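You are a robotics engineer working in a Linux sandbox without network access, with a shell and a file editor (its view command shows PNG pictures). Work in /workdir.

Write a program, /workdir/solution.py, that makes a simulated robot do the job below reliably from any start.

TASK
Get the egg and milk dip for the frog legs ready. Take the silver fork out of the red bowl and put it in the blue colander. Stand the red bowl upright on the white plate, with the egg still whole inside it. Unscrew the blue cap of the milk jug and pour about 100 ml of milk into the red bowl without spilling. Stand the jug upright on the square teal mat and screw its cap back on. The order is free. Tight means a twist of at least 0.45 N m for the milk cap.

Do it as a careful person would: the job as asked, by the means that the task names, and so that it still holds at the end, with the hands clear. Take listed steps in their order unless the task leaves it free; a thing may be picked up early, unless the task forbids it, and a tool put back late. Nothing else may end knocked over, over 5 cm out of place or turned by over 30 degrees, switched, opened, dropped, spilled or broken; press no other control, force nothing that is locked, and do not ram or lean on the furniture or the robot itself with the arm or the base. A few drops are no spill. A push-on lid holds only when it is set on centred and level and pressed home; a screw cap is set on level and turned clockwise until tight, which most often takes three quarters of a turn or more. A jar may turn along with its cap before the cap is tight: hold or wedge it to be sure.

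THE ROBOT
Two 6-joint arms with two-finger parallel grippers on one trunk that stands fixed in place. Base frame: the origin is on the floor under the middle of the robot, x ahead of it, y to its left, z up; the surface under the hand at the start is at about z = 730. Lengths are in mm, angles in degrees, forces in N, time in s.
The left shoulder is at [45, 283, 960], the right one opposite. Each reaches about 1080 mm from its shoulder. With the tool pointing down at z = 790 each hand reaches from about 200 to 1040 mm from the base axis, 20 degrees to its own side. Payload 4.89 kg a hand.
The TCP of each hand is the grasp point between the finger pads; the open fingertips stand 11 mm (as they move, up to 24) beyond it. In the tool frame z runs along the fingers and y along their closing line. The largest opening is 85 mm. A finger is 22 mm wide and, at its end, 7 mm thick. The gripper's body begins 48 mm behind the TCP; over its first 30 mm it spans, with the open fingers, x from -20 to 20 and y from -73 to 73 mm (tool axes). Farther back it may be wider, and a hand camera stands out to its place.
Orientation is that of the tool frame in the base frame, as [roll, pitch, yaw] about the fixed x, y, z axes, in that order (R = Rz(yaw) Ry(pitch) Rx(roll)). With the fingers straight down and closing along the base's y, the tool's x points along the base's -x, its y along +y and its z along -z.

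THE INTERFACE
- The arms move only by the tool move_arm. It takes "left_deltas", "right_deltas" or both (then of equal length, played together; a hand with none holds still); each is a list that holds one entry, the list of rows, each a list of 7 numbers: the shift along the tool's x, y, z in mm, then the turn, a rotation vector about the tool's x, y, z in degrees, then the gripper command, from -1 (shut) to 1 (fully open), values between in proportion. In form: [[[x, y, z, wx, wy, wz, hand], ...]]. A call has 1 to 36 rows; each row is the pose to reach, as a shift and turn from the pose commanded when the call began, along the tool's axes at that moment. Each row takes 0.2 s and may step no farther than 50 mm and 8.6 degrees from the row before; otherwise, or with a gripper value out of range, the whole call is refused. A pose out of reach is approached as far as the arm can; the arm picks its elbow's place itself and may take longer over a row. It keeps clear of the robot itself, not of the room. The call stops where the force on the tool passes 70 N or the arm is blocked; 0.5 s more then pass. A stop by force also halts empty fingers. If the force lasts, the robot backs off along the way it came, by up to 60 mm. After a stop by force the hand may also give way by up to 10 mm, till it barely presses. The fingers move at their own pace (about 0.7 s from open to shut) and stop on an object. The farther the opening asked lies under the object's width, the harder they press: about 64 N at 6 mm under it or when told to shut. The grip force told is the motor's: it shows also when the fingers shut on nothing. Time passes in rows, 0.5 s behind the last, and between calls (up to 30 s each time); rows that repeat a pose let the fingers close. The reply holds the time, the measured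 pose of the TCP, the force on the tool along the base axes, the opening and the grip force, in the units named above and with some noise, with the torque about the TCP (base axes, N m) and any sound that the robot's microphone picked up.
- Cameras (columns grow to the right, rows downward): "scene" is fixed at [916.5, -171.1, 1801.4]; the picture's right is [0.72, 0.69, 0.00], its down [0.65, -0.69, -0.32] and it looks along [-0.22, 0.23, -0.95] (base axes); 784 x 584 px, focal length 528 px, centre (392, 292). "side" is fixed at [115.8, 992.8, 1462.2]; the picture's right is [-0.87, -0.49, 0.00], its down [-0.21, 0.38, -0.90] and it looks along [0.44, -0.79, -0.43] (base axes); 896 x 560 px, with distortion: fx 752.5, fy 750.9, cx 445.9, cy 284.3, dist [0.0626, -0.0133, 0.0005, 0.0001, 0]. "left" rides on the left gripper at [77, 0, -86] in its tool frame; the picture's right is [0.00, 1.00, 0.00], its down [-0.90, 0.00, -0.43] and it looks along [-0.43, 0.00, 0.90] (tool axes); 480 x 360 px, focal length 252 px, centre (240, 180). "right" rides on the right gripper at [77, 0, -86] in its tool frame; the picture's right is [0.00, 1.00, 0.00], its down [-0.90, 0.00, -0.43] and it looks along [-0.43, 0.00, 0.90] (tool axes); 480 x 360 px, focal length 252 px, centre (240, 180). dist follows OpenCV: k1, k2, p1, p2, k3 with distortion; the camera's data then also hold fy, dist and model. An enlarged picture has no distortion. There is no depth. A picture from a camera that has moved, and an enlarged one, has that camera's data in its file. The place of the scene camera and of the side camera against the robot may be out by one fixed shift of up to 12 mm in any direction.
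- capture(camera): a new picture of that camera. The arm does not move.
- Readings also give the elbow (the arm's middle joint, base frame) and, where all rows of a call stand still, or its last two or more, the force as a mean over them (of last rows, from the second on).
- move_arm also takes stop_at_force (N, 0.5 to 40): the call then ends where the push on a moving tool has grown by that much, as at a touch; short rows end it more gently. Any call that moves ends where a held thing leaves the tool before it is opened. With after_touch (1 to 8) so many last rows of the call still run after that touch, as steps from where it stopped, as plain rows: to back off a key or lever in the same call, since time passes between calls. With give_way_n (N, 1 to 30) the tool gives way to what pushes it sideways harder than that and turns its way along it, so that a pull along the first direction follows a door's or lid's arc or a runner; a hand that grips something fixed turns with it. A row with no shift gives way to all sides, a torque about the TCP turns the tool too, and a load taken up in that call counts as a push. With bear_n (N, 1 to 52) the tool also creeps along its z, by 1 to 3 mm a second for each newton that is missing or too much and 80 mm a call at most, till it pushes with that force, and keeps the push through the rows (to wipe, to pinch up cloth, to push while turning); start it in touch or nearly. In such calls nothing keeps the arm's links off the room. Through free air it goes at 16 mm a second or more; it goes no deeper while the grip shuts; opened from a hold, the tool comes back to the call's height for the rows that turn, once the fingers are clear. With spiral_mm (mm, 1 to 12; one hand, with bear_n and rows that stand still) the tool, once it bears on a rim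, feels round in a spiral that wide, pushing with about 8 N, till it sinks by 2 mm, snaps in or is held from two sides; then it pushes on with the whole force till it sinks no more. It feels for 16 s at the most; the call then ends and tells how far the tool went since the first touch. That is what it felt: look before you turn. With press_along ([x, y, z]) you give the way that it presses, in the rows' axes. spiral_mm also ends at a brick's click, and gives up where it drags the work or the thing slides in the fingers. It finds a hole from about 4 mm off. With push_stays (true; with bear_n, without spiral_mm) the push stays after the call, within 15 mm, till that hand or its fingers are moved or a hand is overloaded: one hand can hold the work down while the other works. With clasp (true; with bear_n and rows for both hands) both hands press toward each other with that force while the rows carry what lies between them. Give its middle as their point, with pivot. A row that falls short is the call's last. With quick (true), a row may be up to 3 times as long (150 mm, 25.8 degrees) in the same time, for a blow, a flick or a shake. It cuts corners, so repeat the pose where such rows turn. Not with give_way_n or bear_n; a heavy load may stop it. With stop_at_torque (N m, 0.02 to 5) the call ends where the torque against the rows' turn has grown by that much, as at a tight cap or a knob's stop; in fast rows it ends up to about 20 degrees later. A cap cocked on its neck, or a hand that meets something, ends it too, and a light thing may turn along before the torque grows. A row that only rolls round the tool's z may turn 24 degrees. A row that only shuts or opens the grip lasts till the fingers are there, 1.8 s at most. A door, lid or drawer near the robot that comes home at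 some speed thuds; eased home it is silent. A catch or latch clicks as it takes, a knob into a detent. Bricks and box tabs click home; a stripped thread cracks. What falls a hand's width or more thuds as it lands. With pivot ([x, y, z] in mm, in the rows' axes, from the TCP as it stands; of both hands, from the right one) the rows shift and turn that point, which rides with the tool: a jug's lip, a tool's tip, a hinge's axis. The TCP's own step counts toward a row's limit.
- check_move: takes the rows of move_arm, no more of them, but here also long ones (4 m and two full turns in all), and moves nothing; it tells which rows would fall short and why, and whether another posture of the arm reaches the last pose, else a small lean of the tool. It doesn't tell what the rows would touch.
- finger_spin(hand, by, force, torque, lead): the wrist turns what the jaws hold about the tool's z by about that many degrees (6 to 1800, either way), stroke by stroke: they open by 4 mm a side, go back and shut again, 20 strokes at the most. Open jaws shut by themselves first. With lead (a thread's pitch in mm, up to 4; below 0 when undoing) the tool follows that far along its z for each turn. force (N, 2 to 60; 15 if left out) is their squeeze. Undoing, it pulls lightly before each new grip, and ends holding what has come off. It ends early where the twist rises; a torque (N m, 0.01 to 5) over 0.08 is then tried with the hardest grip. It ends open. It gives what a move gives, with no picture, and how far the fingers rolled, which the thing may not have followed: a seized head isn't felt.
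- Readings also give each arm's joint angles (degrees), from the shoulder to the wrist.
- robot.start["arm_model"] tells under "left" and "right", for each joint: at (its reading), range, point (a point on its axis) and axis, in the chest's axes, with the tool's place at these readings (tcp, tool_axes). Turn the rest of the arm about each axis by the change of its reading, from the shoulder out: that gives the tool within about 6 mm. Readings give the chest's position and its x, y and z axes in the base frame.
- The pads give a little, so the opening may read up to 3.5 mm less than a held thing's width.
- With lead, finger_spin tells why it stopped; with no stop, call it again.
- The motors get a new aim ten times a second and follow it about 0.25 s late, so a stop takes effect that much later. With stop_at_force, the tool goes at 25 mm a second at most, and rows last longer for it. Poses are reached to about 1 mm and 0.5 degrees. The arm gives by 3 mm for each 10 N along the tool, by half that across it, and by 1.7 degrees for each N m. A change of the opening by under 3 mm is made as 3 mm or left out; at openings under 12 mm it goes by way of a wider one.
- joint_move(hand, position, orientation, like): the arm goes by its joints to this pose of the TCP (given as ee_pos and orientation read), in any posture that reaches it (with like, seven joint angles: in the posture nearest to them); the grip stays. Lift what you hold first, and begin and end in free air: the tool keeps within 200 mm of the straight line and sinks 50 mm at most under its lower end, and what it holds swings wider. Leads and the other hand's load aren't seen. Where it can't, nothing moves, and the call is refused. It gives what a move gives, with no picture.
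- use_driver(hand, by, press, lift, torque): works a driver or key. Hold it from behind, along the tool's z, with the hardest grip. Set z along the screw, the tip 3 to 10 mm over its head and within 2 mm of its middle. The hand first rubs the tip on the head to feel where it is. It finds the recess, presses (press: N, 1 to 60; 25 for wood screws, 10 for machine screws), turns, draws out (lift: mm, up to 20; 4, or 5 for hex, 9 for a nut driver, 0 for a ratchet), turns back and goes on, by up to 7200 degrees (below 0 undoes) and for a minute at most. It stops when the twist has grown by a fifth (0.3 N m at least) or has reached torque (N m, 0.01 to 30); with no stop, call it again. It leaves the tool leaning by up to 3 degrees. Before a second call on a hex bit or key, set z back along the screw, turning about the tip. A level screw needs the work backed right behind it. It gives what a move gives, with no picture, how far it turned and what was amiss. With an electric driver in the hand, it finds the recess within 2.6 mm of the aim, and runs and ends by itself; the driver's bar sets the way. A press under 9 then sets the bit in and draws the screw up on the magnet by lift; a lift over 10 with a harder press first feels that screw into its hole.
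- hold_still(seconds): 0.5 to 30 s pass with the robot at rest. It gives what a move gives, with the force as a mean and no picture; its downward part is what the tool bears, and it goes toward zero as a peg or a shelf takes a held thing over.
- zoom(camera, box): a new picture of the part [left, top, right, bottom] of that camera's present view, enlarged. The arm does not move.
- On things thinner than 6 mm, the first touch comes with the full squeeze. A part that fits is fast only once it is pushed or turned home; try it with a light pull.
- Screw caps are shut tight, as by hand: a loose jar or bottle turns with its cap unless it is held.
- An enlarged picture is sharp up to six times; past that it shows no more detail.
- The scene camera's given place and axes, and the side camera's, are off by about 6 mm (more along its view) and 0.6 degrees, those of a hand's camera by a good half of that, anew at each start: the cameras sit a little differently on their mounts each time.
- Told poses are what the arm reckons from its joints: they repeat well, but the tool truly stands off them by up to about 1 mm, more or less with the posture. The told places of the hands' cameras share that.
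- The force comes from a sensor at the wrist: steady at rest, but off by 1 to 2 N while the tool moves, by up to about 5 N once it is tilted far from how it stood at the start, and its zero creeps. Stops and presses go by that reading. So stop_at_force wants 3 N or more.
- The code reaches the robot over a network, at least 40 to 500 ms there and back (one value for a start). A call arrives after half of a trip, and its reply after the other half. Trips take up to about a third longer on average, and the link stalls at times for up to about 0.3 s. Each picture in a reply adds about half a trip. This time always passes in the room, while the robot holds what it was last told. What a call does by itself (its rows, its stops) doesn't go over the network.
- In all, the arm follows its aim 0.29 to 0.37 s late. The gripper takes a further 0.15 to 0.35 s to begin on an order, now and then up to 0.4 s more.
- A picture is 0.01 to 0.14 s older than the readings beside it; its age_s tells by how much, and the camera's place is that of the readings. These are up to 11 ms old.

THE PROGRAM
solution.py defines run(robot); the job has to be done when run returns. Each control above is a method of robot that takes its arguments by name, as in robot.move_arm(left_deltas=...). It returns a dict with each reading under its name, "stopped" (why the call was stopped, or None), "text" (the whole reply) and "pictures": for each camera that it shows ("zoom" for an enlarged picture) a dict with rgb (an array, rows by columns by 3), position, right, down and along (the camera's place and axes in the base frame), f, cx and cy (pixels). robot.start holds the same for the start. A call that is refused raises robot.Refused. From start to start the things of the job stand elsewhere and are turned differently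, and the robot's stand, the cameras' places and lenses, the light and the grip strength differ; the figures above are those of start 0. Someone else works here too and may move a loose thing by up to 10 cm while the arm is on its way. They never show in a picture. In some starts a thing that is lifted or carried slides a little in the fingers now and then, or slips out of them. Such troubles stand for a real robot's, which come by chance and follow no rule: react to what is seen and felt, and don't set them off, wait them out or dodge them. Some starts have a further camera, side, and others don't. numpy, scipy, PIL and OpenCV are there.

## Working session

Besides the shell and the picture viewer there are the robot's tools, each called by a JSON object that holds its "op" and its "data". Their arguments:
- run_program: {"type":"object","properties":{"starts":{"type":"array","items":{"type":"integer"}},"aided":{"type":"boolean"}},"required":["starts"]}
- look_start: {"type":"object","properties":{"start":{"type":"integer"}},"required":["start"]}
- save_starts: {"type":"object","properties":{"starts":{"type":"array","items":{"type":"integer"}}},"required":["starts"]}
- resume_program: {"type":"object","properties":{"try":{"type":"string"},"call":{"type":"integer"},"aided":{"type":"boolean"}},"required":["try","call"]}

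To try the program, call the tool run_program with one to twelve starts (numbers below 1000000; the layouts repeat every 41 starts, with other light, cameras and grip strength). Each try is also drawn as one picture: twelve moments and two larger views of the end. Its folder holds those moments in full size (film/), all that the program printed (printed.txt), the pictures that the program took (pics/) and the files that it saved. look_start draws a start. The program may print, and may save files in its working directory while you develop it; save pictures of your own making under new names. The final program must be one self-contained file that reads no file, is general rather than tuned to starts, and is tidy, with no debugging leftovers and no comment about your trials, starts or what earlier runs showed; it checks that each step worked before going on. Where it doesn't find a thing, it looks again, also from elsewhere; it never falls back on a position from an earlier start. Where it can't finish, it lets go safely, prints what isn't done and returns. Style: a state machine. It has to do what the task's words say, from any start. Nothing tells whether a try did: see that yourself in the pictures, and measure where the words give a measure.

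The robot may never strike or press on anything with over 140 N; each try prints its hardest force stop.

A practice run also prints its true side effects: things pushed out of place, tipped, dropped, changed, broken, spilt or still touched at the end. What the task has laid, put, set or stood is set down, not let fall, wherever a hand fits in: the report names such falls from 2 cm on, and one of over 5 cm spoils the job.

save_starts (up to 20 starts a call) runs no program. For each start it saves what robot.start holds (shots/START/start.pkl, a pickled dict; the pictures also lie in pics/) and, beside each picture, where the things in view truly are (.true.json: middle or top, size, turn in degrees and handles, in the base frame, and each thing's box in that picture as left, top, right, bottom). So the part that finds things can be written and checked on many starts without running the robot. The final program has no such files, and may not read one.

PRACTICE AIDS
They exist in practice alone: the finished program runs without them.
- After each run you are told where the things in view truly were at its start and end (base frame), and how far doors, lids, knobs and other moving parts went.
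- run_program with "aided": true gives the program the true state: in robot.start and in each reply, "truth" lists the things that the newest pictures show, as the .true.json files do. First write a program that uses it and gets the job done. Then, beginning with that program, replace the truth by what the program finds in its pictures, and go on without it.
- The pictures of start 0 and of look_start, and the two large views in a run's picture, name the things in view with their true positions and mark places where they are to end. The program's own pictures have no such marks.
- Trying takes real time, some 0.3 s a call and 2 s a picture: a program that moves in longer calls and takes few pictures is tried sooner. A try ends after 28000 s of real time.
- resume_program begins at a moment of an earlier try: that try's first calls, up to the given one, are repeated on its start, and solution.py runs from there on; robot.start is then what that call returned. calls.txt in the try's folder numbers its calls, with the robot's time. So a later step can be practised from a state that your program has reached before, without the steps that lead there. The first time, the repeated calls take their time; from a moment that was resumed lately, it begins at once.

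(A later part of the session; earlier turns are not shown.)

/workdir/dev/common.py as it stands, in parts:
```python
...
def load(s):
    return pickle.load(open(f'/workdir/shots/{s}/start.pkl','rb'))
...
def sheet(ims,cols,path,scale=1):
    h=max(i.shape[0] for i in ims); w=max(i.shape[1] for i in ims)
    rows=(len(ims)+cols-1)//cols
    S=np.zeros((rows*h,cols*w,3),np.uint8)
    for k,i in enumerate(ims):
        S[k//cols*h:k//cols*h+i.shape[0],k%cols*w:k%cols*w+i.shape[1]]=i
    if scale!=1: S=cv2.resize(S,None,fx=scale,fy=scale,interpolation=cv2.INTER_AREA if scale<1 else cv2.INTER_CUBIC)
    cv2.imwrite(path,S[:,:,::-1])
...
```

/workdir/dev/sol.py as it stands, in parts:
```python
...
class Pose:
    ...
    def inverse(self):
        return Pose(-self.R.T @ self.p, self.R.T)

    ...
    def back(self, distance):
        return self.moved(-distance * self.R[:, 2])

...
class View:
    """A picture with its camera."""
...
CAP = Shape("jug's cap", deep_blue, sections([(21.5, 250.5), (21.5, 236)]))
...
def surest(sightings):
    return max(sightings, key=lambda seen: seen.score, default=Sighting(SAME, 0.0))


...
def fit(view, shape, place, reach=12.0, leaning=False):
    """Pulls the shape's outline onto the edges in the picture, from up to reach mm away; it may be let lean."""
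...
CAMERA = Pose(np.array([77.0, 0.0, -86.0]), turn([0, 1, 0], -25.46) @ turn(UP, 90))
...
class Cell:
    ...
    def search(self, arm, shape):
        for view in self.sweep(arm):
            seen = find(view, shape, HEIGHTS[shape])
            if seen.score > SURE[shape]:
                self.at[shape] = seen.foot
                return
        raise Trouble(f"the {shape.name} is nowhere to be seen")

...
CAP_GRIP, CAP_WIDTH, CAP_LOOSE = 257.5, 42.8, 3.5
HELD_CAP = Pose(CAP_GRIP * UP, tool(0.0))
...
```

View /workdir/runs/038_start54/film.png

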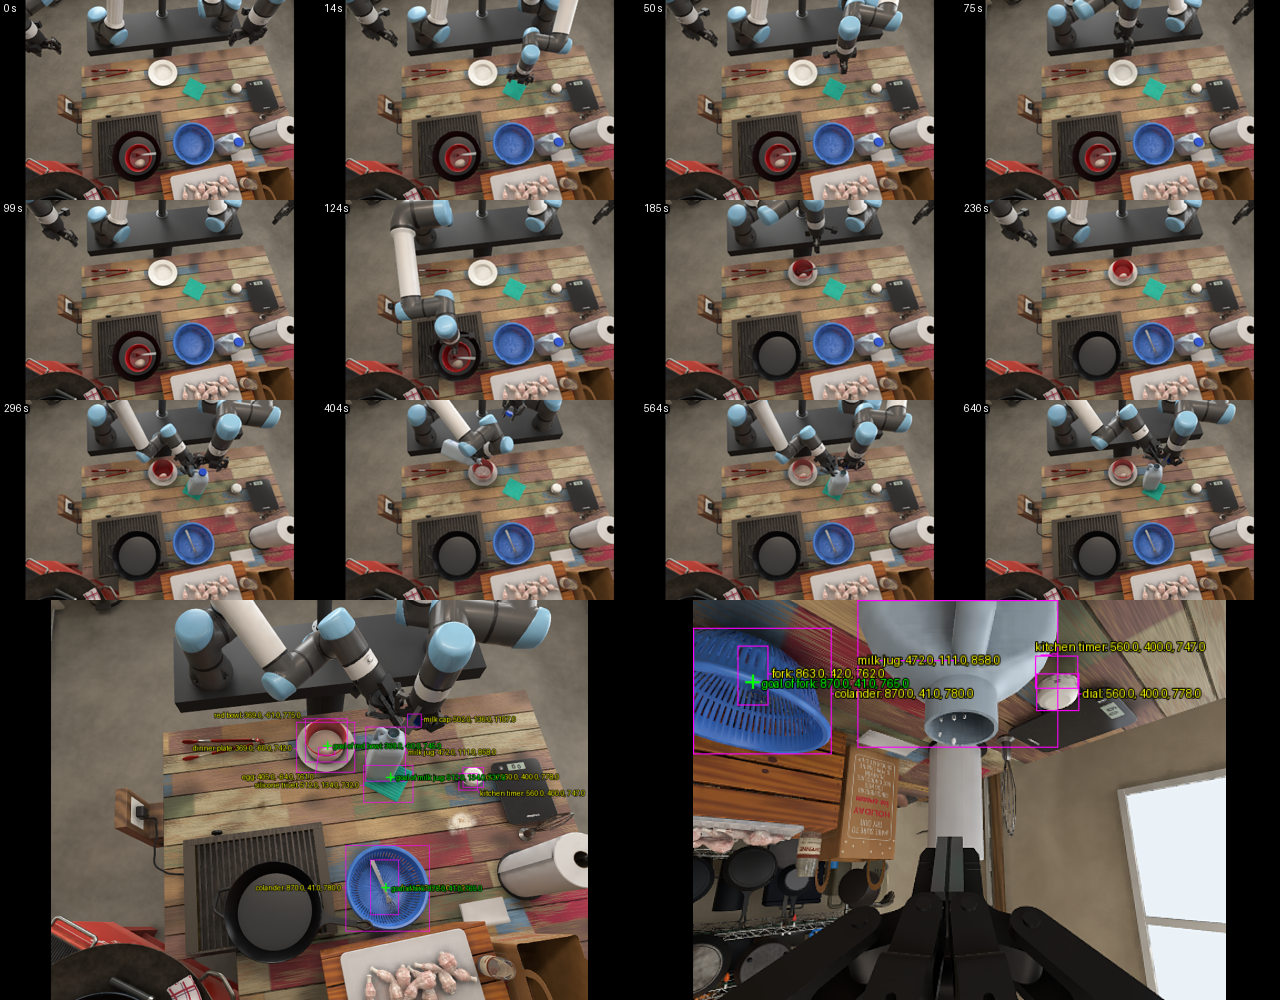

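```bash
cd /workdir/runs/038_start54; grep -n " left p\[" log.txt | sed -n '/unscrew/,$p' | cut -c1-260 | head -24; python3 - <<'E'
import pickle, numpy as np
from PIL import Image
ims=[]
for n in (140,146,203,211,220,222,233,244):
    try: p=pickle.load(open(f'v{n:03d}.pkl','rb'))[0]
    except Exception as e: print(n,e); continue
    ims.append(np.asarray(p['rgb'])); print(n,ims[-1].shape)
import cv2
ims=[cv2.resize(i,(480,360)) for i in ims]
Image.fromarray(np.vstack([np.hstack(ims[:4]),np.hstack(ims[4:8])])).save('/workdir/dev/out/cap54.png')
E
ls pics | sed -n 1,200p | tr '\n' ' ' | cut -c1-1500
```

```text
131:131 t301.1 move_arm  play<follow<travel<reach_cap<unscrew<run left p[511, 136, 1078] w85.1 g0.1 F[0.4, -0.1, 0.2] M[0.03, 0.03, 0.0]
133:133 t303.6 move_arm  play<follow<go<reach<reach_cap<unscrew left p[512, 136, 1047] w62.3 g0.1 F[-0.2, 0.2, 0.0] M[-0.02, -0.04, 0.01]
134:134 t307.1 move_arm  play<feel<reach<reach_cap<unscrew<run left p[512, 136, 992] w62.3 g0.0 F[-0.2, -0.1, 0.5] M[0.02, -0.03, 0.0]
135:135 t343.1 finger_spin  spin<unscrew<run<run<<module><_run_code left p[508, 139, 1002] w42.6 g62.4 F[-0.3, -0.1, 0.1] M[0.03, -0.06, -0.02] STOP it has come off its thread and is still held fingers rolled=-331.0 || fingers rolled: -331.0 || strokes: 4
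136:136 t344.6 move_arm  play<grip<take<lift_cap<unscrew<run left p[508, 139, 1002] w42.6 g62.8 F[-0.6, -0.1, -0.1] M[0.01, -0.1, -0.01]
137:137 t347.7 move_arm  play<follow<go<lift_cap<unscrew<run left p[508, 139, 1062] w42.6 g62.9 F[-0.3, -0.1, 0.0] M[0.02, -0.05, -0.02]
138:138 t349.7 move_arm  play<follow<travel<locate<lift_cap<unscrew left p[508, 139, 1089] w42.6 g62.5 F[-0.3, 0.2, -0.2] M[-0.03, -0.04, -0.02]
139:139 t355.6 move_arm  play<follow<travel<locate<lift_cap<unscrew left p[570, 118, 1091] w42.2 g60.5 F[-0.6, 0.1, 0.1] M[-0.01, -0.06, 0.0]
141:141 t360.0 move_arm  play<follow<travel<pour<run<run left p[359, 520, 1170] w42.2 g60.7 F[-0.1, -0.4, 0.5] M[0.07, -0.01, -0.01]
145:145 t373.6 move_arm  play<follow<travel<pour<run<run left p[225, 94, 1101] w42.2 g59.4 F[0.2, 1.6, 0.2] M[-0.17, 0.0, -0.12]
196:196 t429.6 move_arm  play<follow<travel<pour<run<run left p[362, 519, 1172] w42.2 g58.8 F[-0.8, 0.1, 0.0] M[-0.01, -0.11, -0.02]
197:197 t431.6 move_arm  play<follow<travel<return_jug<run<run left p[360, 519, 1170] w42.2 g58.6 F[0.0, -0.5, -0.2] M[0.07, -0.01, 0.0]
202:202 t446.3 move_arm  play<follow<travel<mat_under<return_jug<run left p[359, 186, 1094] w41.4 g55.7 F[0.7, 0.9, 0.2] M[-0.1, 0.06, -0.11]
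210:210 t461.3 move_arm  play<follow<travel<locate<check_jug_on_mat<return_jug left p[555, 124, 1098] w41.0 g55.8 F[0.0, -0.1, 0.5] M[0.01, 0.01, 0.0]
219:219 t475.3 move_arm  play<follow<travel<locate<screw_on<run left p[571, 121, 1091] w41.0 g56.3 F[-0.1, -0.1, -0.5] M[0.0, 0.0, -0.01]
221:221 t477.9 move_arm  play<follow<travel<screw_on<run<run left p[514, 139, 1080] w41.0 g56.2 F[0.3, -0.4, 0.2] M[0.05, 0.05, -0.01]
223:223 t481.3 move_arm  play<follow<go<lower<screw_on<run left p[516, 139, 991] w42.9 g61.1 F[-0.1, -0.3, 1.1] M[0.02, -0.02, 0.0]
224:224 t483.3 move_arm  play<feel<lower<screw_on<run<run left p[515, 139, 984] w42.9 g61.1 F[0.9, 0.0, 0.9] M[-0.01, 0.1, 0.0] STOP stopped in row 6 (left hand): the force on the tool changed by as much as was asked; the commanded pose now lies on the row's l
225:225 t500.9 move_arm  play<wriggle<screw_on<run<run<<module> left p[521, 139, 982] w42.6 g60.1 F[-3.7, -3.5, 5.4] M[-0.15, 0.16, -0.06] || the left tool went since the first touch: [5.7, -0.3, -1.8]
226:226 t504.0 move_arm  play<follow<go<recover<run<run left p[522, 140, 1030] w44.5 g36.7 F[-0.2, -0.3, -0.3] M[0.04, -0.01, -0.02]
227:227 t506.1 move_arm  play<follow<travel<recover<run<run left p[522, 140, 1090] w44.5 g36.8 F[0.0, -0.3, -0.3] M[0.06, 0.0, -0.02]
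228:228 t509.9 move_arm  play<follow<travel<recover<run<run left p[360, 519, 1171] w44.5 g37.0 F[0.3, -0.3, -0.3] M[0.06, 0.01, -0.01]
229:229 t513.7 move_arm  play<follow<travel<locate<screw_on<run left p[569, 121, 1089] w44.5 g36.3 F[0.1, -0.5, 0.3] M[0.07, 0.05, -0.01]
231:231 t516.3 move_arm  play<follow<travel<screw_on<run<run left p[516, 139, 1090] w44.5 g36.8 F[0.8, 0.0, 0.2] M[0.02, 0.11, -0.02]
140 (360, 480, 3)
146 (360, 480, 3)
203 (360, 480, 3)
211 (360, 480, 3)
220 (360, 480, 3)
222 (360, 480, 3)
233 (360, 480, 3)
244 (360, 480, 3)
000_left.json 000_left.png 000_right.json 000_right.png 000_scene.json 000_scene.png 000_side.json 000_side.png 001_left.json 001_left.png 002_right.json 002_right.png 003_scene.json 003_scene.png 007_scene.json 007_scene.png 011_zoom.json 011_zoom.png 016_zoom.json 016_zoom.png 022_zoom.json 022_zoom.png 027_zoom.json 027_zoom.png 033_zoom.json 033_zoom.png 037_zoom.json 037_zoom.png 041_zoom.json 041_zoom.png 046_zoom.json 046_zoom.png 050_zoom.json 050_zoom.png 054_zoom.json 054_zoom.png 058_zoom.json 058_zoom.png 061_zoom.json 061_zoom.png 062_scene.json 062_scene.png 064_zoom.json 064_zoom.png 065_zoom.json 065_zoom.png 070_zoom.json 070_zoom.png 077_zoom.json 077_zoom.png 084_zoom.json 084_zoom.png 085_zoom.json 085_zoom.png 091_zoom.json 091_zoom.png 097_zoom.json 097_zoom.png 101_zoom.json 101_zoom.png 102_zoom.json 102_zoom.png 107_zoom.json 107_zoom.png 113_zoom.json 113_zoom.png 118_zoom.json 118_zoom.png 125_zoom.json 125_zoom.png 126_zoom.json 126_zoom.png 131_zoom.json 131_zoom.png 132_zoom.json 132_zoom.png 134_zoom.json 134_zoom.png 140_zoom.json 140_zoom.png 144_zoom.json 144_zoom.png 152_zoom.json 152_zoom.png 154_zoom.json 154_zoom.png 155_zoom.json 155_zoom.png 156_zoom.json 156_zoom.png 158_zoom.json 158_zoom.png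 163_zoom.json 163_zoom.png 165_zoom.json 165_zoom.png 174_zoom.json 174_zoom.png 176_zoom.json 176_zoom.png 181_zoom.json 181_zoom.png 182_zoom.json 182_zoom.png 184_left.json 184_left.png 185_zoom.json 185_zoom.png 189_zoom.json 189_zoom.png 191
```

View /workdir/dev/out/cap54.png

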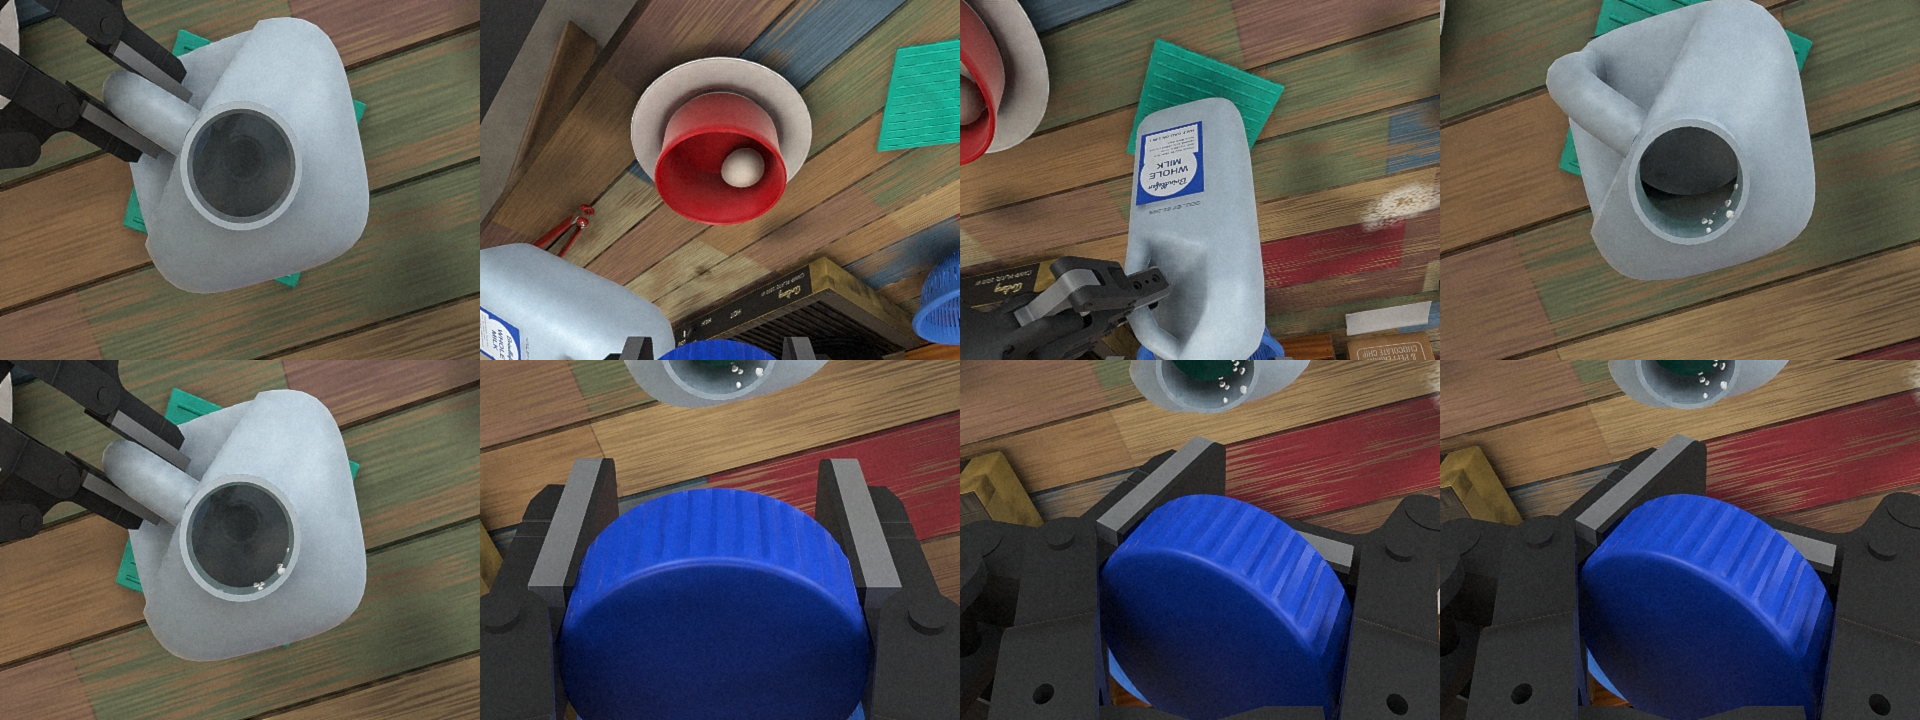

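```bash
cd /workdir/runs; for f in $(ls -d */log.txt); do l=$(grep -m1 "go<lower<screw_on" $f | grep -o "left p\[.*\] w[0-9.]* g[0-9.]*"); w=$(grep -B3 -m1 "go<lower<screw_on" $f | grep "travel<screw_on" | tail -1 | grep -o "w[0-9.]* g[0-9.]*"); [ -n "$l" ] && echo "$f $w | $l"; done | awk '{print $1,$2,$3,$8,$9,$10}' | sed 's/.log.txt//' | column -c 200; cat /workdir/dev/src/30_shapes.py | sed -n 80,162p
```

```text
def edges(view, colour, pixels, normals, reach):
    """Along each normal, within reach: where the colour falls (or the plain picture changes) most, and by how much."""
    step = max(0.4, reach / 24)
    offsets = np.arange(-reach - 4 * step, reach + 4.5 * step, step)
    profile = view.sample(colour, pixels[:, None] + normals[:, None] * offsets[:, None])
    fall = profile[:, :-6] - profile[:, 6:]
    if colour is plain:
        fall = 1.5 * np.linalg.norm(fall, axis=-1)
    peak = 1 + np.argmax(fall[:, 1:-1] * (1 - 0.3 * (offsets[4:-4] / reach) ** 2), axis=1)
    a, b, c = (fall[np.arange(len(pixels)), peak + k] for k in (-1, 0, 1))
    fine = np.clip((c - a) / np.maximum(2 * (2 * b - a - c), 1e-6), -1, 1)
    return offsets[peak + 3] + fine * step, np.maximum(b, 0) * view.shows(pixels, 2)


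def fit(view, shape, place, reach=12.0, leaning=False):
    """Pulls the shape's outline onto the edges in the picture, from up to reach mm away; it may be let lean."""
    foot, R = place.p, place.R
    axes = math.radians(1) * np.diag([leaning, leaning, shape.squareness > 2])
    for share, colour in ((1.0, shape.colour), (0.6, shape.colour), (0.3, shape.colour), (0.15, plain), (0.1, plain)):
        points, normals = shape.outline(view, Pose(foot, R))
        pixels = view.project(foot + points)
        span = max(2.5, reach * share * view.scale(foot + points[0]))
        offset, strength = edges(view, colour, pixels, normals, span)
        ways = [*np.eye(3), *(np.cross(axis, points) for axis in axes)]
        slopes = np.column_stack([np.sum((view.project(foot + points + way) - pixels) * normals, 1) for way in ways])
        step = np.zeros(6)
        for _ in range(5):
            weight = np.minimum(strength, 0.4) / (1 + ((offset - slopes @ step) / (0.3 * span)) ** 2)
            step = np.linalg.solve(slopes.T @ (slopes * weight[:, None]) + np.diag([0.02, 0.02, 0.02, 1, 1, 0.02]),
                                   slopes.T @ (offset * weight))
        foot = foot + np.clip(step[:3], -3 * reach, 3 * reach)
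        R = Rotation.from_rotvec(step[3:], degrees=True).as_matrix() @ R
    near = np.abs(offset - slopes @ step) < max(1.0, 0.02 * shape.radius * view.scale(foot))
    inside = view.sample(shape.colour, pixels - normals * max(2.0, 3.0 * view.scale(foot)))
    return Sighting(Pose(foot, R), float(np.mean(near * np.minimum(strength / 0.15, 1) * np.minimum(inside / 0.4, 1))))


def grounded(view, shape, seen, heights):
    """The sighting slid along its line of sight into that range of heights; it is void if its size belies that."""
    top = seen.foot + shape.top * UP
    slid = view.on_plane(view.project(top), np.clip(seen.foot[2], min(heights), max(heights)) + shape.top)
    leeway = 0.05 + 0.7 / (shape.radius * view.scale(top))
    sized = np.linalg.norm(slid - top) < leeway * np.linalg.norm(top - view.pose.p)
    return Sighting(seen.place.moved(slid - top), seen.score * sized)


def find(view, shape, heights, near=None, within=170.0):
    """The best match of the shape with its foot at or between these heights, round near or over the whole table."""
    step = shape.radius / 14
    reach = within + shape.radius
    low, high = WORKTOP if near is None else (near[:2] - reach, near[:2] + reach)
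    x, y = np.mgrid[-24:25, -24:25] * step
    peaks = []
    for z in heights:
        grid = level_grid(low, high, z + shape.top, step)
        colour, seen = view.from_above(shape.colour, grid)
        for yaw in (np.arange(0.0, 90.0, 15.0) if shape.squareness > 2 else [0.0]):
            size = np.hypot(x, y) / shape.radius / rounded(np.degrees(np.arctan2(y, x)) - yaw, shape.squareness)
            inner, outer = (size > 0.72) & (size < 0.98), (size > 1.02) & (size < 1.2)
            ring = inner / inner.sum() - outer / outer.sum()
            match = cv2.filter2D(colour * seen, -1, ring, borderType=cv2.BORDER_CONSTANT)
            tips = np.argwhere((match == cv2.dilate(match, np.ones((15, 15)))) & (match > 0.12))
            peaks += [(match[i, j], slanted(grid[i, j] - shape.top * UP, yaw)) for i, j in tips]
    peaks.sort(key=lambda peak: -peak[0])
    return surest(grounded(view, shape, fit(view, shape, place, max(0.2 * shape.radius, 6)), heights)
                  for _, place in peaks[:6])


def calibrate(views, points, z):
    """From where one point at height z seemed to be in several views: the camera's mount, the point and the misfit."""
    seemed = np.array([view.pose.inverse() @ point for view, point in zip(views, points)])

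    def mount(values):
        return Pose(values[:3], Rotation.from_rotvec(values[3:6], degrees=True).as_matrix())

    def misfit(values):
        seen = np.array([(view.pose @ mount(values)).inverse() @ at_height(values[6:], z) for view in views])
        return np.column_stack([(seen / seen[:, 2:] * seemed[:, 2:] - seemed)[:, :2], (seen - seemed)[:, 2] / 3])

    start = np.append(np.zeros(6), np.mean(points, axis=0)[:2])
    spread = np.array([3.0, 3.0, 5.0, 0.35, 0.35, 0.35])
    values = least_squares(lambda v: np.append(misfit(v) / 0.5, v[:6] / spread), start).x
    return mount(values), at_height(values[6:], z), np.abs(misfit(values)).max()bash: column: command not found
```

```bash
cd /workdir/runs/038_start54; python3 - <<'E'
import pickle, numpy as np, glob, cv2
from PIL import Image
ims=[]
for n in (149,204):
    p=pickle.load(open(f'v{n:03d}.pkl','rb'))[0]; ims.append(np.asarray(p['rgb']))
import re,os
c=0
for d in sorted(glob.glob('../03[0-6]_*/log.txt')):
    t=open(d).read(); m=re.search(r'^(\d+) \S+ zoom left zoom<zoom<screw_on',t,re.M); m2=re.search(r'^(\d+) \S+ capture left look<regard_jug<return_jug',t,re.M)
    if m and m2:
        print(d,m.group(1))
        for k in (m2,m): ims.append(np.asarray(pickle.load(open(os.path.dirname(d)+f'/v{int(k.group(1)):03d}.pkl','rb'))[0]['rgb']))
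        break
Image.fromarray(np.hstack(ims)).save('/workdir/dev/out/cap54b.png')
E
```

```text
../035_start42/log.txt 248
```

View /workdir/dev/out/cap54b.png

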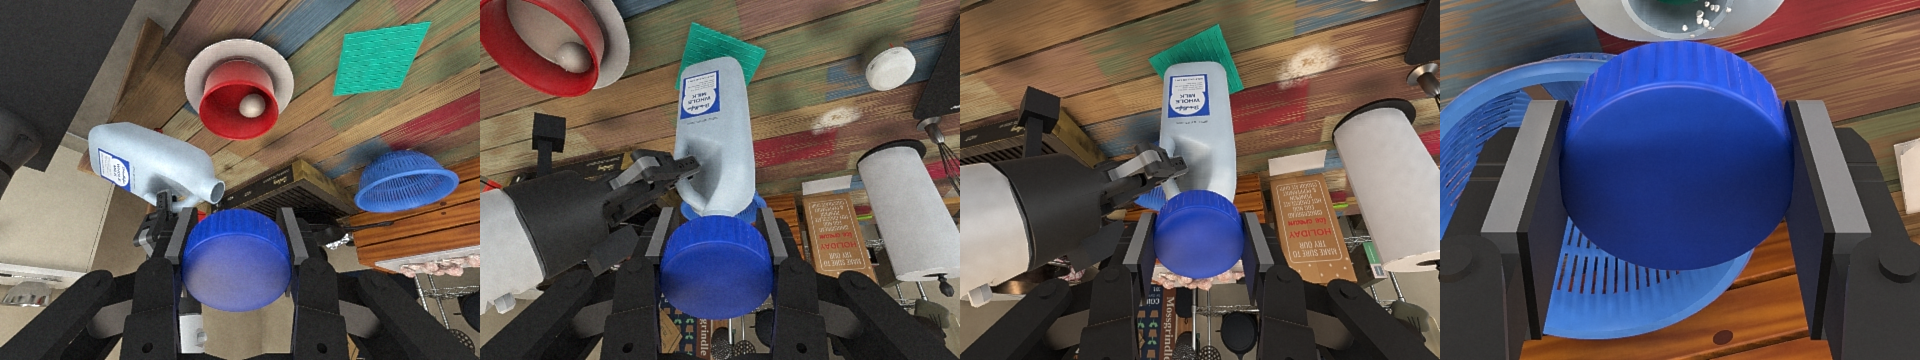

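```bash
cd /workdir/runs; python3 - <<'E'
import glob,re
for f in sorted(glob.glob('*/log.txt')):
    t=open(f).read()
    m=re.search(r'go<lower<screw_on\S* left p\[[^]]*, (\d+)\] w(\S+) g(\S+)',t)
    if not m: continue
    s=re.search(r'spin<unscrew\S* left p\[[^]]*, (\d+)\] w(\S+) g(\S+)',t)
    ws=re.findall(r'left p\[[^]]*\] w(4\d\.\d) g(\d\d)',t[s.end():m.start()]) if s else []
    ws=[float(w) for w,g in ws if float(g)>25]
    print(f[:-8],s and s.group(1),m.group(1),min(ws or [0]),max(ws or [0]),end=' | ')
E
grep -l "slipped" */printed.txt | wc -l; grep -h "slipped\|SCREW\|FETCH" */printed.txt | sort | uniq -c | sort -rn | head -30
```

```text
019_start0 1000 1018 42.3 42.3 | 019_start9 1002 1017 42.5 42.5 | 020_start1 1000 1013 42.2 42.8 | 020_start3 1000 1022 42.4 42.4 | 020_start4 1001 1023 42.5 42.5 | 020_start5 1000 1023 42.9 42.9 | 020_start6 1000 1023 42.5 42.5 | 021_start10 1001 1009 42.0 42.8 | 021_start11 1002 1023 42.8 42.8 | 021_start12 1001 1023 42.8 42.8 | 021_start123 1000 1011 41.9 42.4 | 021_start13 1000 1020 42.2 42.2 | 021_start14 1001 1023 42.5 42.5 | 021_start15 1001 1019 42.5 42.7 | 021_start16 1000 1008 42.4 42.4 | 021_start2 1001 1023 42.4 42.4 | 021_start7 1001 1012 42.4 42.8 | 021_start8 1001 1023 42.8 42.8 | 021_start82 1000 1022 42.3 42.3 | 023_start17 1000 1015 42.3 42.3 | 023_start18 1000 1018 42.3 42.3 | 023_start19 1001 1024 42.9 42.9 | 023_start20 1000 1024 42.9 42.9 | 023_start22 1000 1023 42.9 42.9 | 023_start23 1001 1023 42.7 42.7 | 023_start24 1002 1021 42.4 42.8 | 023_start25 1000 1017 42.6 42.6 | 023_start26 1001 1020 42.4 42.4 | 023_start27 1002 1024 42.3 42.3 | 023_start28 999 1019 42.3 42.9 | 024_start29 999 1022 42.5 42.5 | 024_start30 1001 1010 42.0 42.3 | 024_start31 1001 1020 42.5 42.5 | 024_start32 1000 1024 42.5 42.5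 | 024_start33 999 1023 42.9 42.9 | 024_start34 1000 1007 42.3 42.3 | 024_start35 1000 1016 42.4 42.9 | 024_start36 1000 1025 42.2 42.2 | 024_start37 1001 1023 42.7 42.7 | 024_start38 1001 1024 42.3 42.3 | 024_start39 1000 1018 42.3 42.7 | 024_start40 1001 1011 42.0 42.4 | 025_start6 1000 1023 42.5 42.5 | 026_start10 1001 1017 42.3 42.8 | 030_start3 999 1024 42.4 42.4 | 030_start6 1000 1026 42.5 42.9 | 030_start8 1001 1022 42.4 42.8 | 035_start42 1000 1024 42.8 42.8 | 035_start53 1000 1024 42.8 42.8 | 038_start54 1002 991 41.0 42.6 | 21
     10 FETCH_FORK: the fingers shut to 0 mm and missed the silver fork
      6 SCREW_ON: the cap didn't go over the jug's neck
      6 LAY_FORK: the silver fork slipped out of the fingers
      5 STAND_JUG: the milk jug slipped out of the fingers
      5 SCREW_ON: nothing is to be felt under the jug's cap
      5 POUR: the jug's cap slipped out of the fingers
      5 FETCH_FORK: the fork is nowhere to be seen
      5 FETCH_CAP: the fallen cap can't be made out
      5 FETCH_CAP: no pose leaves the arm room
      4 TAKE_JUG: the milk jug slipped out of the fingers
      3 SCREW_ON: the cap came to rest 12 mm off its seat
      2 TAKE_BOWL: the red bowl slipped out of the fingers
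      1 UNSCREW: the cap didn't come off: it turns too hard, or the strokes slip, at about 1.43 N m
      1 UNSCREW: the cap didn't come off: it turns too hard, or the strokes slip, at about 1.33 N m
      1 UNSCREW: the cap didn't come off: it turns too hard, or the strokes slip, at about 1.31 N m
      1 UNSCREW: the cap didn't come off: it turns too hard, or the strokes slip, at about 1.28 N m
      1 UNSCREW: the cap didn't come off: it turns too hard, or the strokes slip, at about 1.26 N m
      1 SCREW_ON: the jug's cap slipped out of the fingers
      1 SCREW_ON: the cap came to rest 5 mm off its seat
      1 SCREW_ON: injected overturned cap
      1 RETURN_JUG: the milk jug slipped out of the fingers
      1 POUR: the milk jug slipped out of the fingers
      1 <run_path>.Trouble: the milk jug slipped out of the fingers
      1     raise Trouble(f"the {self.load.name} slipped out of the fingers")
```

```bash
cd /workdir/dev; cat inj.py | head -80; cat rs.py | head -60
```

```text
# ---- practice-only: deliberate drops
def _start_of(robot):
    p = np.array(robot.start["pictures"]["scene"]["position"])
    return min(_KEYS, key=lambda k: np.linalg.norm(p - _KEYS[k]))

def _drop(arm):
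    arm.opening = 62.0
    arm.play([arm.pose] * 4)
    arm.opening = 0.0
    arm.play([arm.pose] * 4)

def run(robot):
    k = _start_of(robot)
    j = Job(robot)
    print("scenario", k, _PLAN[k])
    what, arg = _PLAN[k]
    fired = []
    if what in ("fork", "forkshots"):
        lay = j.lay_fork
        def lay_fork():
            if not fired:
                fired.append(1)
                arm = j.right
                goal = at_height(j.at[BOWL] + arg[0] * (j.at[COLANDER] - j.at[BOWL]), arg[1])
                arm.travel(Pose(goal, turn(UP, arg[2]) @ arm.pose.R), 150.0, arm.pose.p[2])
                try:
                    _drop(arm)
                finally:
                    if what == "forkshots":
                        arm.load = None
                        arm.travel(arm.rest)
                        j.scene.look()
                        for d, pitch, aside in ((400, 80, 0), (300, 80, 0), (400, 65, 50)):
                            arm.travel(j.vantage(arm, at_height(goal, TABLE), d, pitch, aside))
                            arm.look()
                        return State.DONE
            return lay()
        j.lay_fork = lay_fork
        j.take_jug = lambda: State.DONE
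    if what == "cap":
        state = arg[0]
        orig = getattr(j, state)
        def hooked():
            if not fired:
                fired.append(1)
                arm = j.left
                if arg[1] == "jug":
                    arm.travel(Pose(j.at[MOUTH] + (CAP_GRIP + 25) * UP + np.array([arg[2], 0, 0]), tool(arm.facing(j.at[MOUTH]))))
                elif arg[1] == "flip":
                    r = j.right
                    r.leave(47.0); r.travel(r.rest); arm.travel(arm.rest)
                    arm.regard(arm, CAP)
                    g = HAND_OVER @ Pose(31 * UP, turn([1, 1, 0], 180.0))
                    arm.travel(arm.putting(g @ HELD_CAP))
                    r.travel(HAND_OVER.back(90)); r.reach(HAND_OVER, 62.0); r.take(CAP, HAND_OVER @ HELD_CAP, CAP_WIDTH)
                    arm.leave(62.0); arm.travel(arm.rest)
                    q = np.array(arg[2], float)
                    r.travel(Pose(q + 30 * UP, tool(r.facing(q)))); r.feel(Pose(q - 10 * UP, r.pose.R), 4.0); r.leave(60.0); r.travel(r.rest)
                    raise Trouble("injected overturned cap")
                elif arg[1] == "free":
                    m = j.at[MAT]
                    q = np.array(arg[2], float) + at_height(j.at[COLANDER] - [820, 91, 0], 0)
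                    arm.travel(Pose(q, tool(arm.facing(q), arg[3])))
                _drop(arm)
            return orig()
        setattr(j, state, hooked)
    j.run()
import sys
from common import *
# usage: rs.py run cols scale n...
ims=[]
for n in sys.argv[4:]:
    run=sys.argv[1]
    if ':' in n: run,n=n.split(':')
    i=np.ascontiguousarray(rv(run,int(n)).rgb.astype(np.uint8))
    if i.shape[1]!=480: i=cv2.resize(i,(480,360),interpolation=cv2.INTER_AREA)
    cv2.putText(i,n,(4,22),0,0.7,(255,255,0),2); ims.append(i)
sheet(ims,int(sys.argv[2]),'/workdir/v/out.png',float(sys.argv[3]))
```

```bash
cd /workdir/dev; cat common.py | head -60; cat > t50.py <<'E'
"""depth of the cap in the left fingers over time, in logged runs"""
import glob,re,os,pickle,sys
from sol import *
def view(d,n):
    pic,p,R=pickle.load(open(f'{d}/v{n:03d}.pkl','rb')); v=View(pic); told=v.pose
    v.pose=told  # told camera pose; the cap rides with it
    return v,Pose(p,R)
for f in sorted(glob.glob('/workdir/runs/0[23]*/log.txt')):
    t=open(f).read(); d=os.path.dirname(f); out=[]
    for m in re.finditer(r'^(\d+) t(\S+) (capture left look<regard_jug|zoom left zoom<zoom<(?:regard<)?screw_on|zoom left zoom<zoom<regard)',t,re.M):
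        try: v,cam=view(d,int(m.group(1)))
        except FileNotFoundError: continue
        v.pose=cam; tcp=cam@CAMERA.inverse()
        s=surest(fit(v,CAP,tcp.back(k)@HELD_CAP,10.0) for k in (0,12,24))
        g=(tcp.inverse()@s.place).p
        out.append(f't{float(m.group(2)):.0f}: x{g[0]:5.1f} d{CAP_GRIP-g[2]:5.1f} s{s.score:.2f}')
    pr=open(d+'/printed.txt').read()
    if out: print(d[14:],' | '.join(out[:4]),'SLIP' if 'slipped' in pr else '')
E
python3 t50.py
```

```text
import pickle, json, numpy as np, cv2, os
def load(s):
    return pickle.load(open(f'/workdir/shots/{s}/start.pkl','rb'))
def truth(s):
    T={}
    for c in ['scene','left','right','side']:
        p=f'/workdir/shots/{s}/pics/000_{c}.true.json'
        if os.path.exists(p):
            for t in json.load(open(p))['things']:
                T.setdefault(t['name'],t)
    return T
def sheet(ims,cols,path,scale=1):
    h=max(i.shape[0] for i in ims); w=max(i.shape[1] for i in ims)
    rows=(len(ims)+cols-1)//cols
    S=np.zeros((rows*h,cols*w,3),np.uint8)
    for k,i in enumerate(ims):
        S[k//cols*h:k//cols*h+i.shape[0],k%cols*w:k%cols*w+i.shape[1]]=i
    if scale!=1: S=cv2.resize(S,None,fx=scale,fy=scale,interpolation=cv2.INTER_AREA if scale<1 else cv2.INTER_CUBIC)
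    cv2.imwrite(path,S[:,:,::-1])
def rv(run,n):
    import sol,glob
    pic,p,R=pickle.load(open(glob.glob(f'/workdir/runs/{run}*/v{n:03d}.pkl')[0],'rb')); v=sol.View(pic); v.pose=sol.Pose(p,R); return v
def overlay(v,shape,foot,yaw=0,col=(255,255,0),img=None):
    img=np.ascontiguousarray(v.rgb.astype(np.uint8)) if img is None else img
    pts,_=shape.outline(v,yaw if hasattr(yaw,"R") else __import__("sol").slanted(np.array(foot,float),yaw))
    for p in v.project(np.array(foot,float)+pts)[::2]: cv2.circle(img,(int(round(p[0])),int(round(p[1]))),1,col,-1)
    return img
020_start1 t169: x -0.7 d -0.5 s0.00 | t546: x  1.2 d 11.5 s0.67 SLIP
020_start2 t160: x -1.9 d -3.6 s0.00 
020_start3 t160: x  7.3 d -3.0 s0.00 | t502: x -1.1 d -0.4 s0.70 
020_start4 t173: x  0.5 d  0.2 s0.00 | t546: x  1.7 d  2.9 s0.70 
020_start5 t165: x -0.9 d -1.6 s0.00 | t516: x  0.4 d -4.4 s0.76 
020_start6 t146: x -0.3 d -1.3 s0.00 | t453: x -1.8 d -3.5 s0.63 
021_start10 t141: x -0.3 d  1.3 s0.00 | t476: x  0.7 d 12.2 s0.71 
021_start11 t130: x -0.6 d -1.3 s0.00 | t446: x -0.8 d -0.6 s0.76 
021_start12 t134: x -2.5 d -3.0 s0.00 | t455: x  0.0 d -0.3 s0.74 
021_start123 t132: x -1.7 d -2.1 s0.00 | t422: x  4.4 d 12.1 s0.60 
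021_start13 t127: x  0.4 d  0.0 s0.00 | t465: x -0.6 d -3.1 s0.74 SLIP
021_start14 t126: x -0.9 d  0.2 s0.00 | t433: x  1.3 d -0.0 s0.66 
021_start15 t128: x -3.1 d -3.8 s0.00 | t440: x -0.2 d  4.6 s0.77 
021_start16 t119: x -0.4 d -0.0 s0.00 | t419: x  4.7 d 13.4 s0.68 
021_start2 t145: x  1.2 d  0.6 s0.00 | t452: x  1.8 d -3.0 s0.69 
021_start7 t133: x  0.2 d  0.8 s0.00 | t443: x  1.4 d  2.4 s0.64 | t455: x  1.5 d  2.5 s0.67 | t467: x  1.5 d  2.5 s0.68 
021_start8 t127: x -4.4 d -4.5 s0.00 | t439: x  2.8 d  0.7 s0.71 
021_start82 t157: x -1.4 d -1.3 s0.00 | t517: x  2.2 d -3.3 s0.66 
023_start17 t126: x -0.6 d -0.7 s0.00 | t337: x  0.1 d  0.6 s0.75 | t409: x  0.2 d  5.3 s0.79 | t439: x  0.5 d  5.5 s0.69 
023_start18 t126: x  1.9 d  3.7 s0.00 | t341: x  1.5 d  1.3 s0.75 | t418: x  1.0 d  0.9 s0.90 | t446: x  1.5 d  1.3 s0.72 
023_start19 t142: x -2.3 d -3.2 s0.00 | t375: x  4.6 d  0.8 s0.73 | t454: x  4.2 d  0.3 s0.86 | t488: x  4.5 d  0.6 s0.71 
023_start20 t137: x  0.0 d  0.3 s0.00 | t356: x -4.9 d -3.7 s0.72 | t436: x -5.8 d -4.6 s0.87 | t470: x -5.2 d -4.2 s0.74 
023_start21 t135: x -2.7 d -3.5 s0.00 | t349: x  1.7 d -2.0 s0.70 | t416: x  1.4 d -2.4 s0.87 | t439: x  1.6 d -1.0 s0.81 
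023_start22 t148: x -2.5 d -3.4 s0.00 | t390: x  1.0 d -6.4 s0.77 | t470: x  0.8 d -6.6 s0.85 | t507: x  1.2 d -6.3 s0.68 
023_start23 t137: x -1.0 d -0.8 s0.00 | t364: x  4.6 d -1.7 s0.79 | t455: x  4.5 d -1.7 s0.81 | t489: x  4.7 d -1.6 s0.82 
023_start24 t140: x -0.7 d -0.4 s0.00 | t406: x -1.0 d -6.1 s0.75 | t495: x -0.8 d -3.4 s0.65 | t529: x -0.4 d -3.2 s0.76 SLIP
023_start25 t132: x  0.3 d -2.3 s0.00 | t350: x  2.2 d -1.0 s0.72 | t415: x  1.9 d -1.3 s0.83 | t444: x  2.2 d -1.1 s0.63 
023_start26 t132: x -1.5 d  0.3 s0.00 | t348: x  1.3 d -0.4 s0.67 | t423: x  1.1 d -0.5 s0.84 | t454: x  1.7 d  4.2 s0.60 
023_start27 t132: x -0.8 d -0.4 s0.00 | t351: x  5.7 d -3.4 s0.82 | t430: x  5.4 d -3.5 s0.77 | t462: x  5.8 d -3.2 s0.72 
023_start28 t140: x -1.9 d -2.3 s0.00 | t396: x -2.2 d -8.5 s0.73 | t483: x -2.1 d -3.3 s0.82 | t515: x -1.8 d -3.1 s0.66 SLIP
024_start29 t137: x -0.5 d  0.9 s0.00 | t362: x  1.1 d  0.2 s0.76 | t452: x  0.6 d -0.2 s0.85 | t485: x  1.2 d  0.1 s0.72 
024_start30 t138: x -0.8 d -1.4 s0.00 | t363: x  0.2 d -5.9 s0.76 | t443: x -0.1 d  2.3 s0.78 | t474: x  0.1 d  8.2 s0.69 
024_start31 t155: x -1.3 d -1.4 s0.00 | t402: x  0.5 d  4.1 s0.78 | t507: x  0.4 d  4.1 s0.80 | t545: x  0.8 d  8.1 s0.75 
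024_start32 t140: x -3.3 d -4.4 s0.00 | t369: x  1.6 d  1.8 s0.77 | t440: x  1.4 d  1.7 s0.73 | t473: x  1.8 d  1.8 s0.76 
024_start33 t129: x -0.7 d -1.9 s0.00 | t342: x -1.0 d -1.1 s0.70 | t406: x -1.9 d -2.1 s0.86 | t438: x -1.4 d -1.6 s0.75 
024_start34 t164: x -0.2 d  0.3 s0.00 | t387: x -1.5 d -4.3 s0.74 | t469: x -1.6 d  1.1 s0.62 | t500: x -1.2 d  5.7 s0.68 SLIP
024_start35 t137: x -1.5 d -2.5 s0.00 | t394: x -0.8 d  3.0 s0.73 | t460: x -1.5 d  5.5 s0.78 | t490: x -1.0 d  5.9 s0.73 SLIP
024_start36 t128: x -2.9 d -4.1 s0.00 | t340: x  0.2 d  2.4 s0.71 | t404: x -0.1 d  2.1 s0.79 | t432: x  0.2 d  2.4 s0.72 
024_start37 t133: x -0.5 d -0.1 s0.00 | t359: x  0.2 d -0.5 s0.80 | t436: x -0.0 d -0.7 s0.81 | t469: x  0.3 d -0.5 s0.77 
024_start38 t125: x -0.6 d -1.0 s0.00 | t337: x -5.7 d -3.7 s0.74 | t409: x -6.0 d -3.8 s0.69 | t438: x -5.6 d -3.7 s0.77 
024_start39 t135: x -2.4 d -0.7 s0.00 | t353: x -0.1 d  0.3 s0.70 | t426: x -0.4 d  0.1 s0.81 | t458: x -0.2 d  0.2 s0.76 
024_start40 t124: x -1.7 d -1.6 s0.00 | t337: x  2.7 d  7.2 s0.73 | t412: x  2.5 d 12.3 s0.73 | t463: x  2.4 d 12.2 s0.74 
025_start0 t137: x -1.4 d -0.9 s0.00 
025_start3 t135: x  6.3 d -0.5 s0.00 
025_start4 t148: x  2.2 d  2.0 s0.00 
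025_start5 t141: x -1.8 d -2.0 s0.00 
025_start6 t125: x -1.1 d -2.2 s0.00 | t340: x -1.1 d -2.9 s0.00 | t409: x  3.0 d  1.4 s0.07 | t437: x -7.1 d  9.3 s0.15 
025_start7 t134: x -0.5 d -0.3 s0.00 | t443: x  1.1 d -3.5 s0.68 | t508: x  0.4 d -4.1 s0.81 
026_start0 t136: x  0.2 d  0.1 s0.00 SLIP
026_start10 t141: x  3.0 d  4.0 s0.00 | t466: x  1.1 d -1.0 s0.71 | t544: x  0.6 d  1.5 s0.77 | t576: x  1.0 d  5.1 s0.63 SLIP
026_start3 t134: x  6.0 d -3.6 s0.00 
026_start4 t147: x  0.8 d  0.9 s0.00 SLIP
026_start5 t140: x -1.9 d -2.5 s0.00 SLIP
026_start6 t124: x -1.0 d -1.9 s0.00 SLIP
026_start7 t133: x  0.8 d  1.5 s0.00 | t382: x  1.0 d -0.5 s0.72 | t461: x  0.2 d -1.3 s0.79 SLIP
026_start8 t127: x -2.9 d -3.4 s0.00 SLIP
030_start0 t137: x  1.0 d  1.5 s0.00 SLIP
030_start3 t138: x  4.4 d -1.3 s0.00 | t362: x -1.4 d -0.0 s0.79 | t439: x -1.5 d -0.1 s0.78 | t480: x -1.0 d  0.3 s0.69 
030_start4 t148: x  1.1 d  1.1 s0.00 SLIP
030_start6 t125: x -2.6 d -3.7 s0.00 | t423: x -6.6 d-12.6 s0.30 | t491: x-10.3 d-18.9 s0.27 | t520: x -3.4 d-11.2 s0.15 SLIP
030_start8 t129: x -3.8 d -4.3 s0.00 | t383: x  1.9 d  0.8 s0.73 | t457: x  1.7 d  0.8 s0.88 | t485: x  2.1 d  1.1 s0.77 SLIP
035_start42 t376: x -0.8 d -0.1 s0.61 | t445: x -1.1 d -0.4 s0.78 | t472: x -0.6 d -0.0 s0.62 SLIP
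035_start53 t392: x  0.1 d -6.4 s0.70 | t470: x -0.5 d -7.1 s0.81 | t543: x -0.4 d -7.1 s0.82 | t583: x  0.1 d -7.0 s0.76 
038_start54 t377: x  1.0 d 19.9 s0.68 | t446: x  1.0 d 23.7 s0.60 | t478: x  3.0 d 30.2 s0.52 | t518: x-36.9 d -3.6 s0.31 
```

```bash
cd /workdir/runs/037_start54; ls film; ls pics | grep png | tail -32 | tr '\n' ' '; python3 - <<'E'
import glob,cv2,sys,numpy as np
sys.path.insert(0,'/workdir/dev')
from common import sheet
fs=sorted(glob.glob('pics/*.png'))
i=[k for k,f in enumerate(fs) if 'scene' in f][-1]
print(fs[i])
sel=fs[i-5:i+3]
ims=[]
for f in sel:
    im=cv2.resize(cv2.imread(f)[:,:,::-1],(480,360)).copy(); cv2.putText(im,f[5:],(4,22),0,0.7,(255,255,0),2); ims.append(im)
sheet(ims,4,'/workdir/dev/out/s54.png')
E
```

```text
00_0s.png
01_14s.png
02_50s.png
03_75s.png
04_111s.png
05_148s.png
06_218s.png
07_263s.png
08_350s.png
09_474s.png
10_601s.png
11_677s.png
250_zoom.png 254_zoom.png 256_zoom.png 258_zoom.png 260_zoom.png 262_zoom.png 264_zoom.png 266_zoom.png 268_zoom.png 271_zoom.png 275_zoom.png 279_zoom.png 281_zoom.png 292_scene.png 294_zoom.png 295_zoom.png 297_zoom.png 302_zoom.png 308_zoom.png 309_left.png 314_zoom.png 316_zoom.png 318_zoom.png 319_zoom.png 321_zoom.png 327_zoom.png 329_zoom.png 341_zoom.png 345_zoom.png 346_zoom.png 347_zoom.png 348_zoom.png pics/292_scene.png
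```

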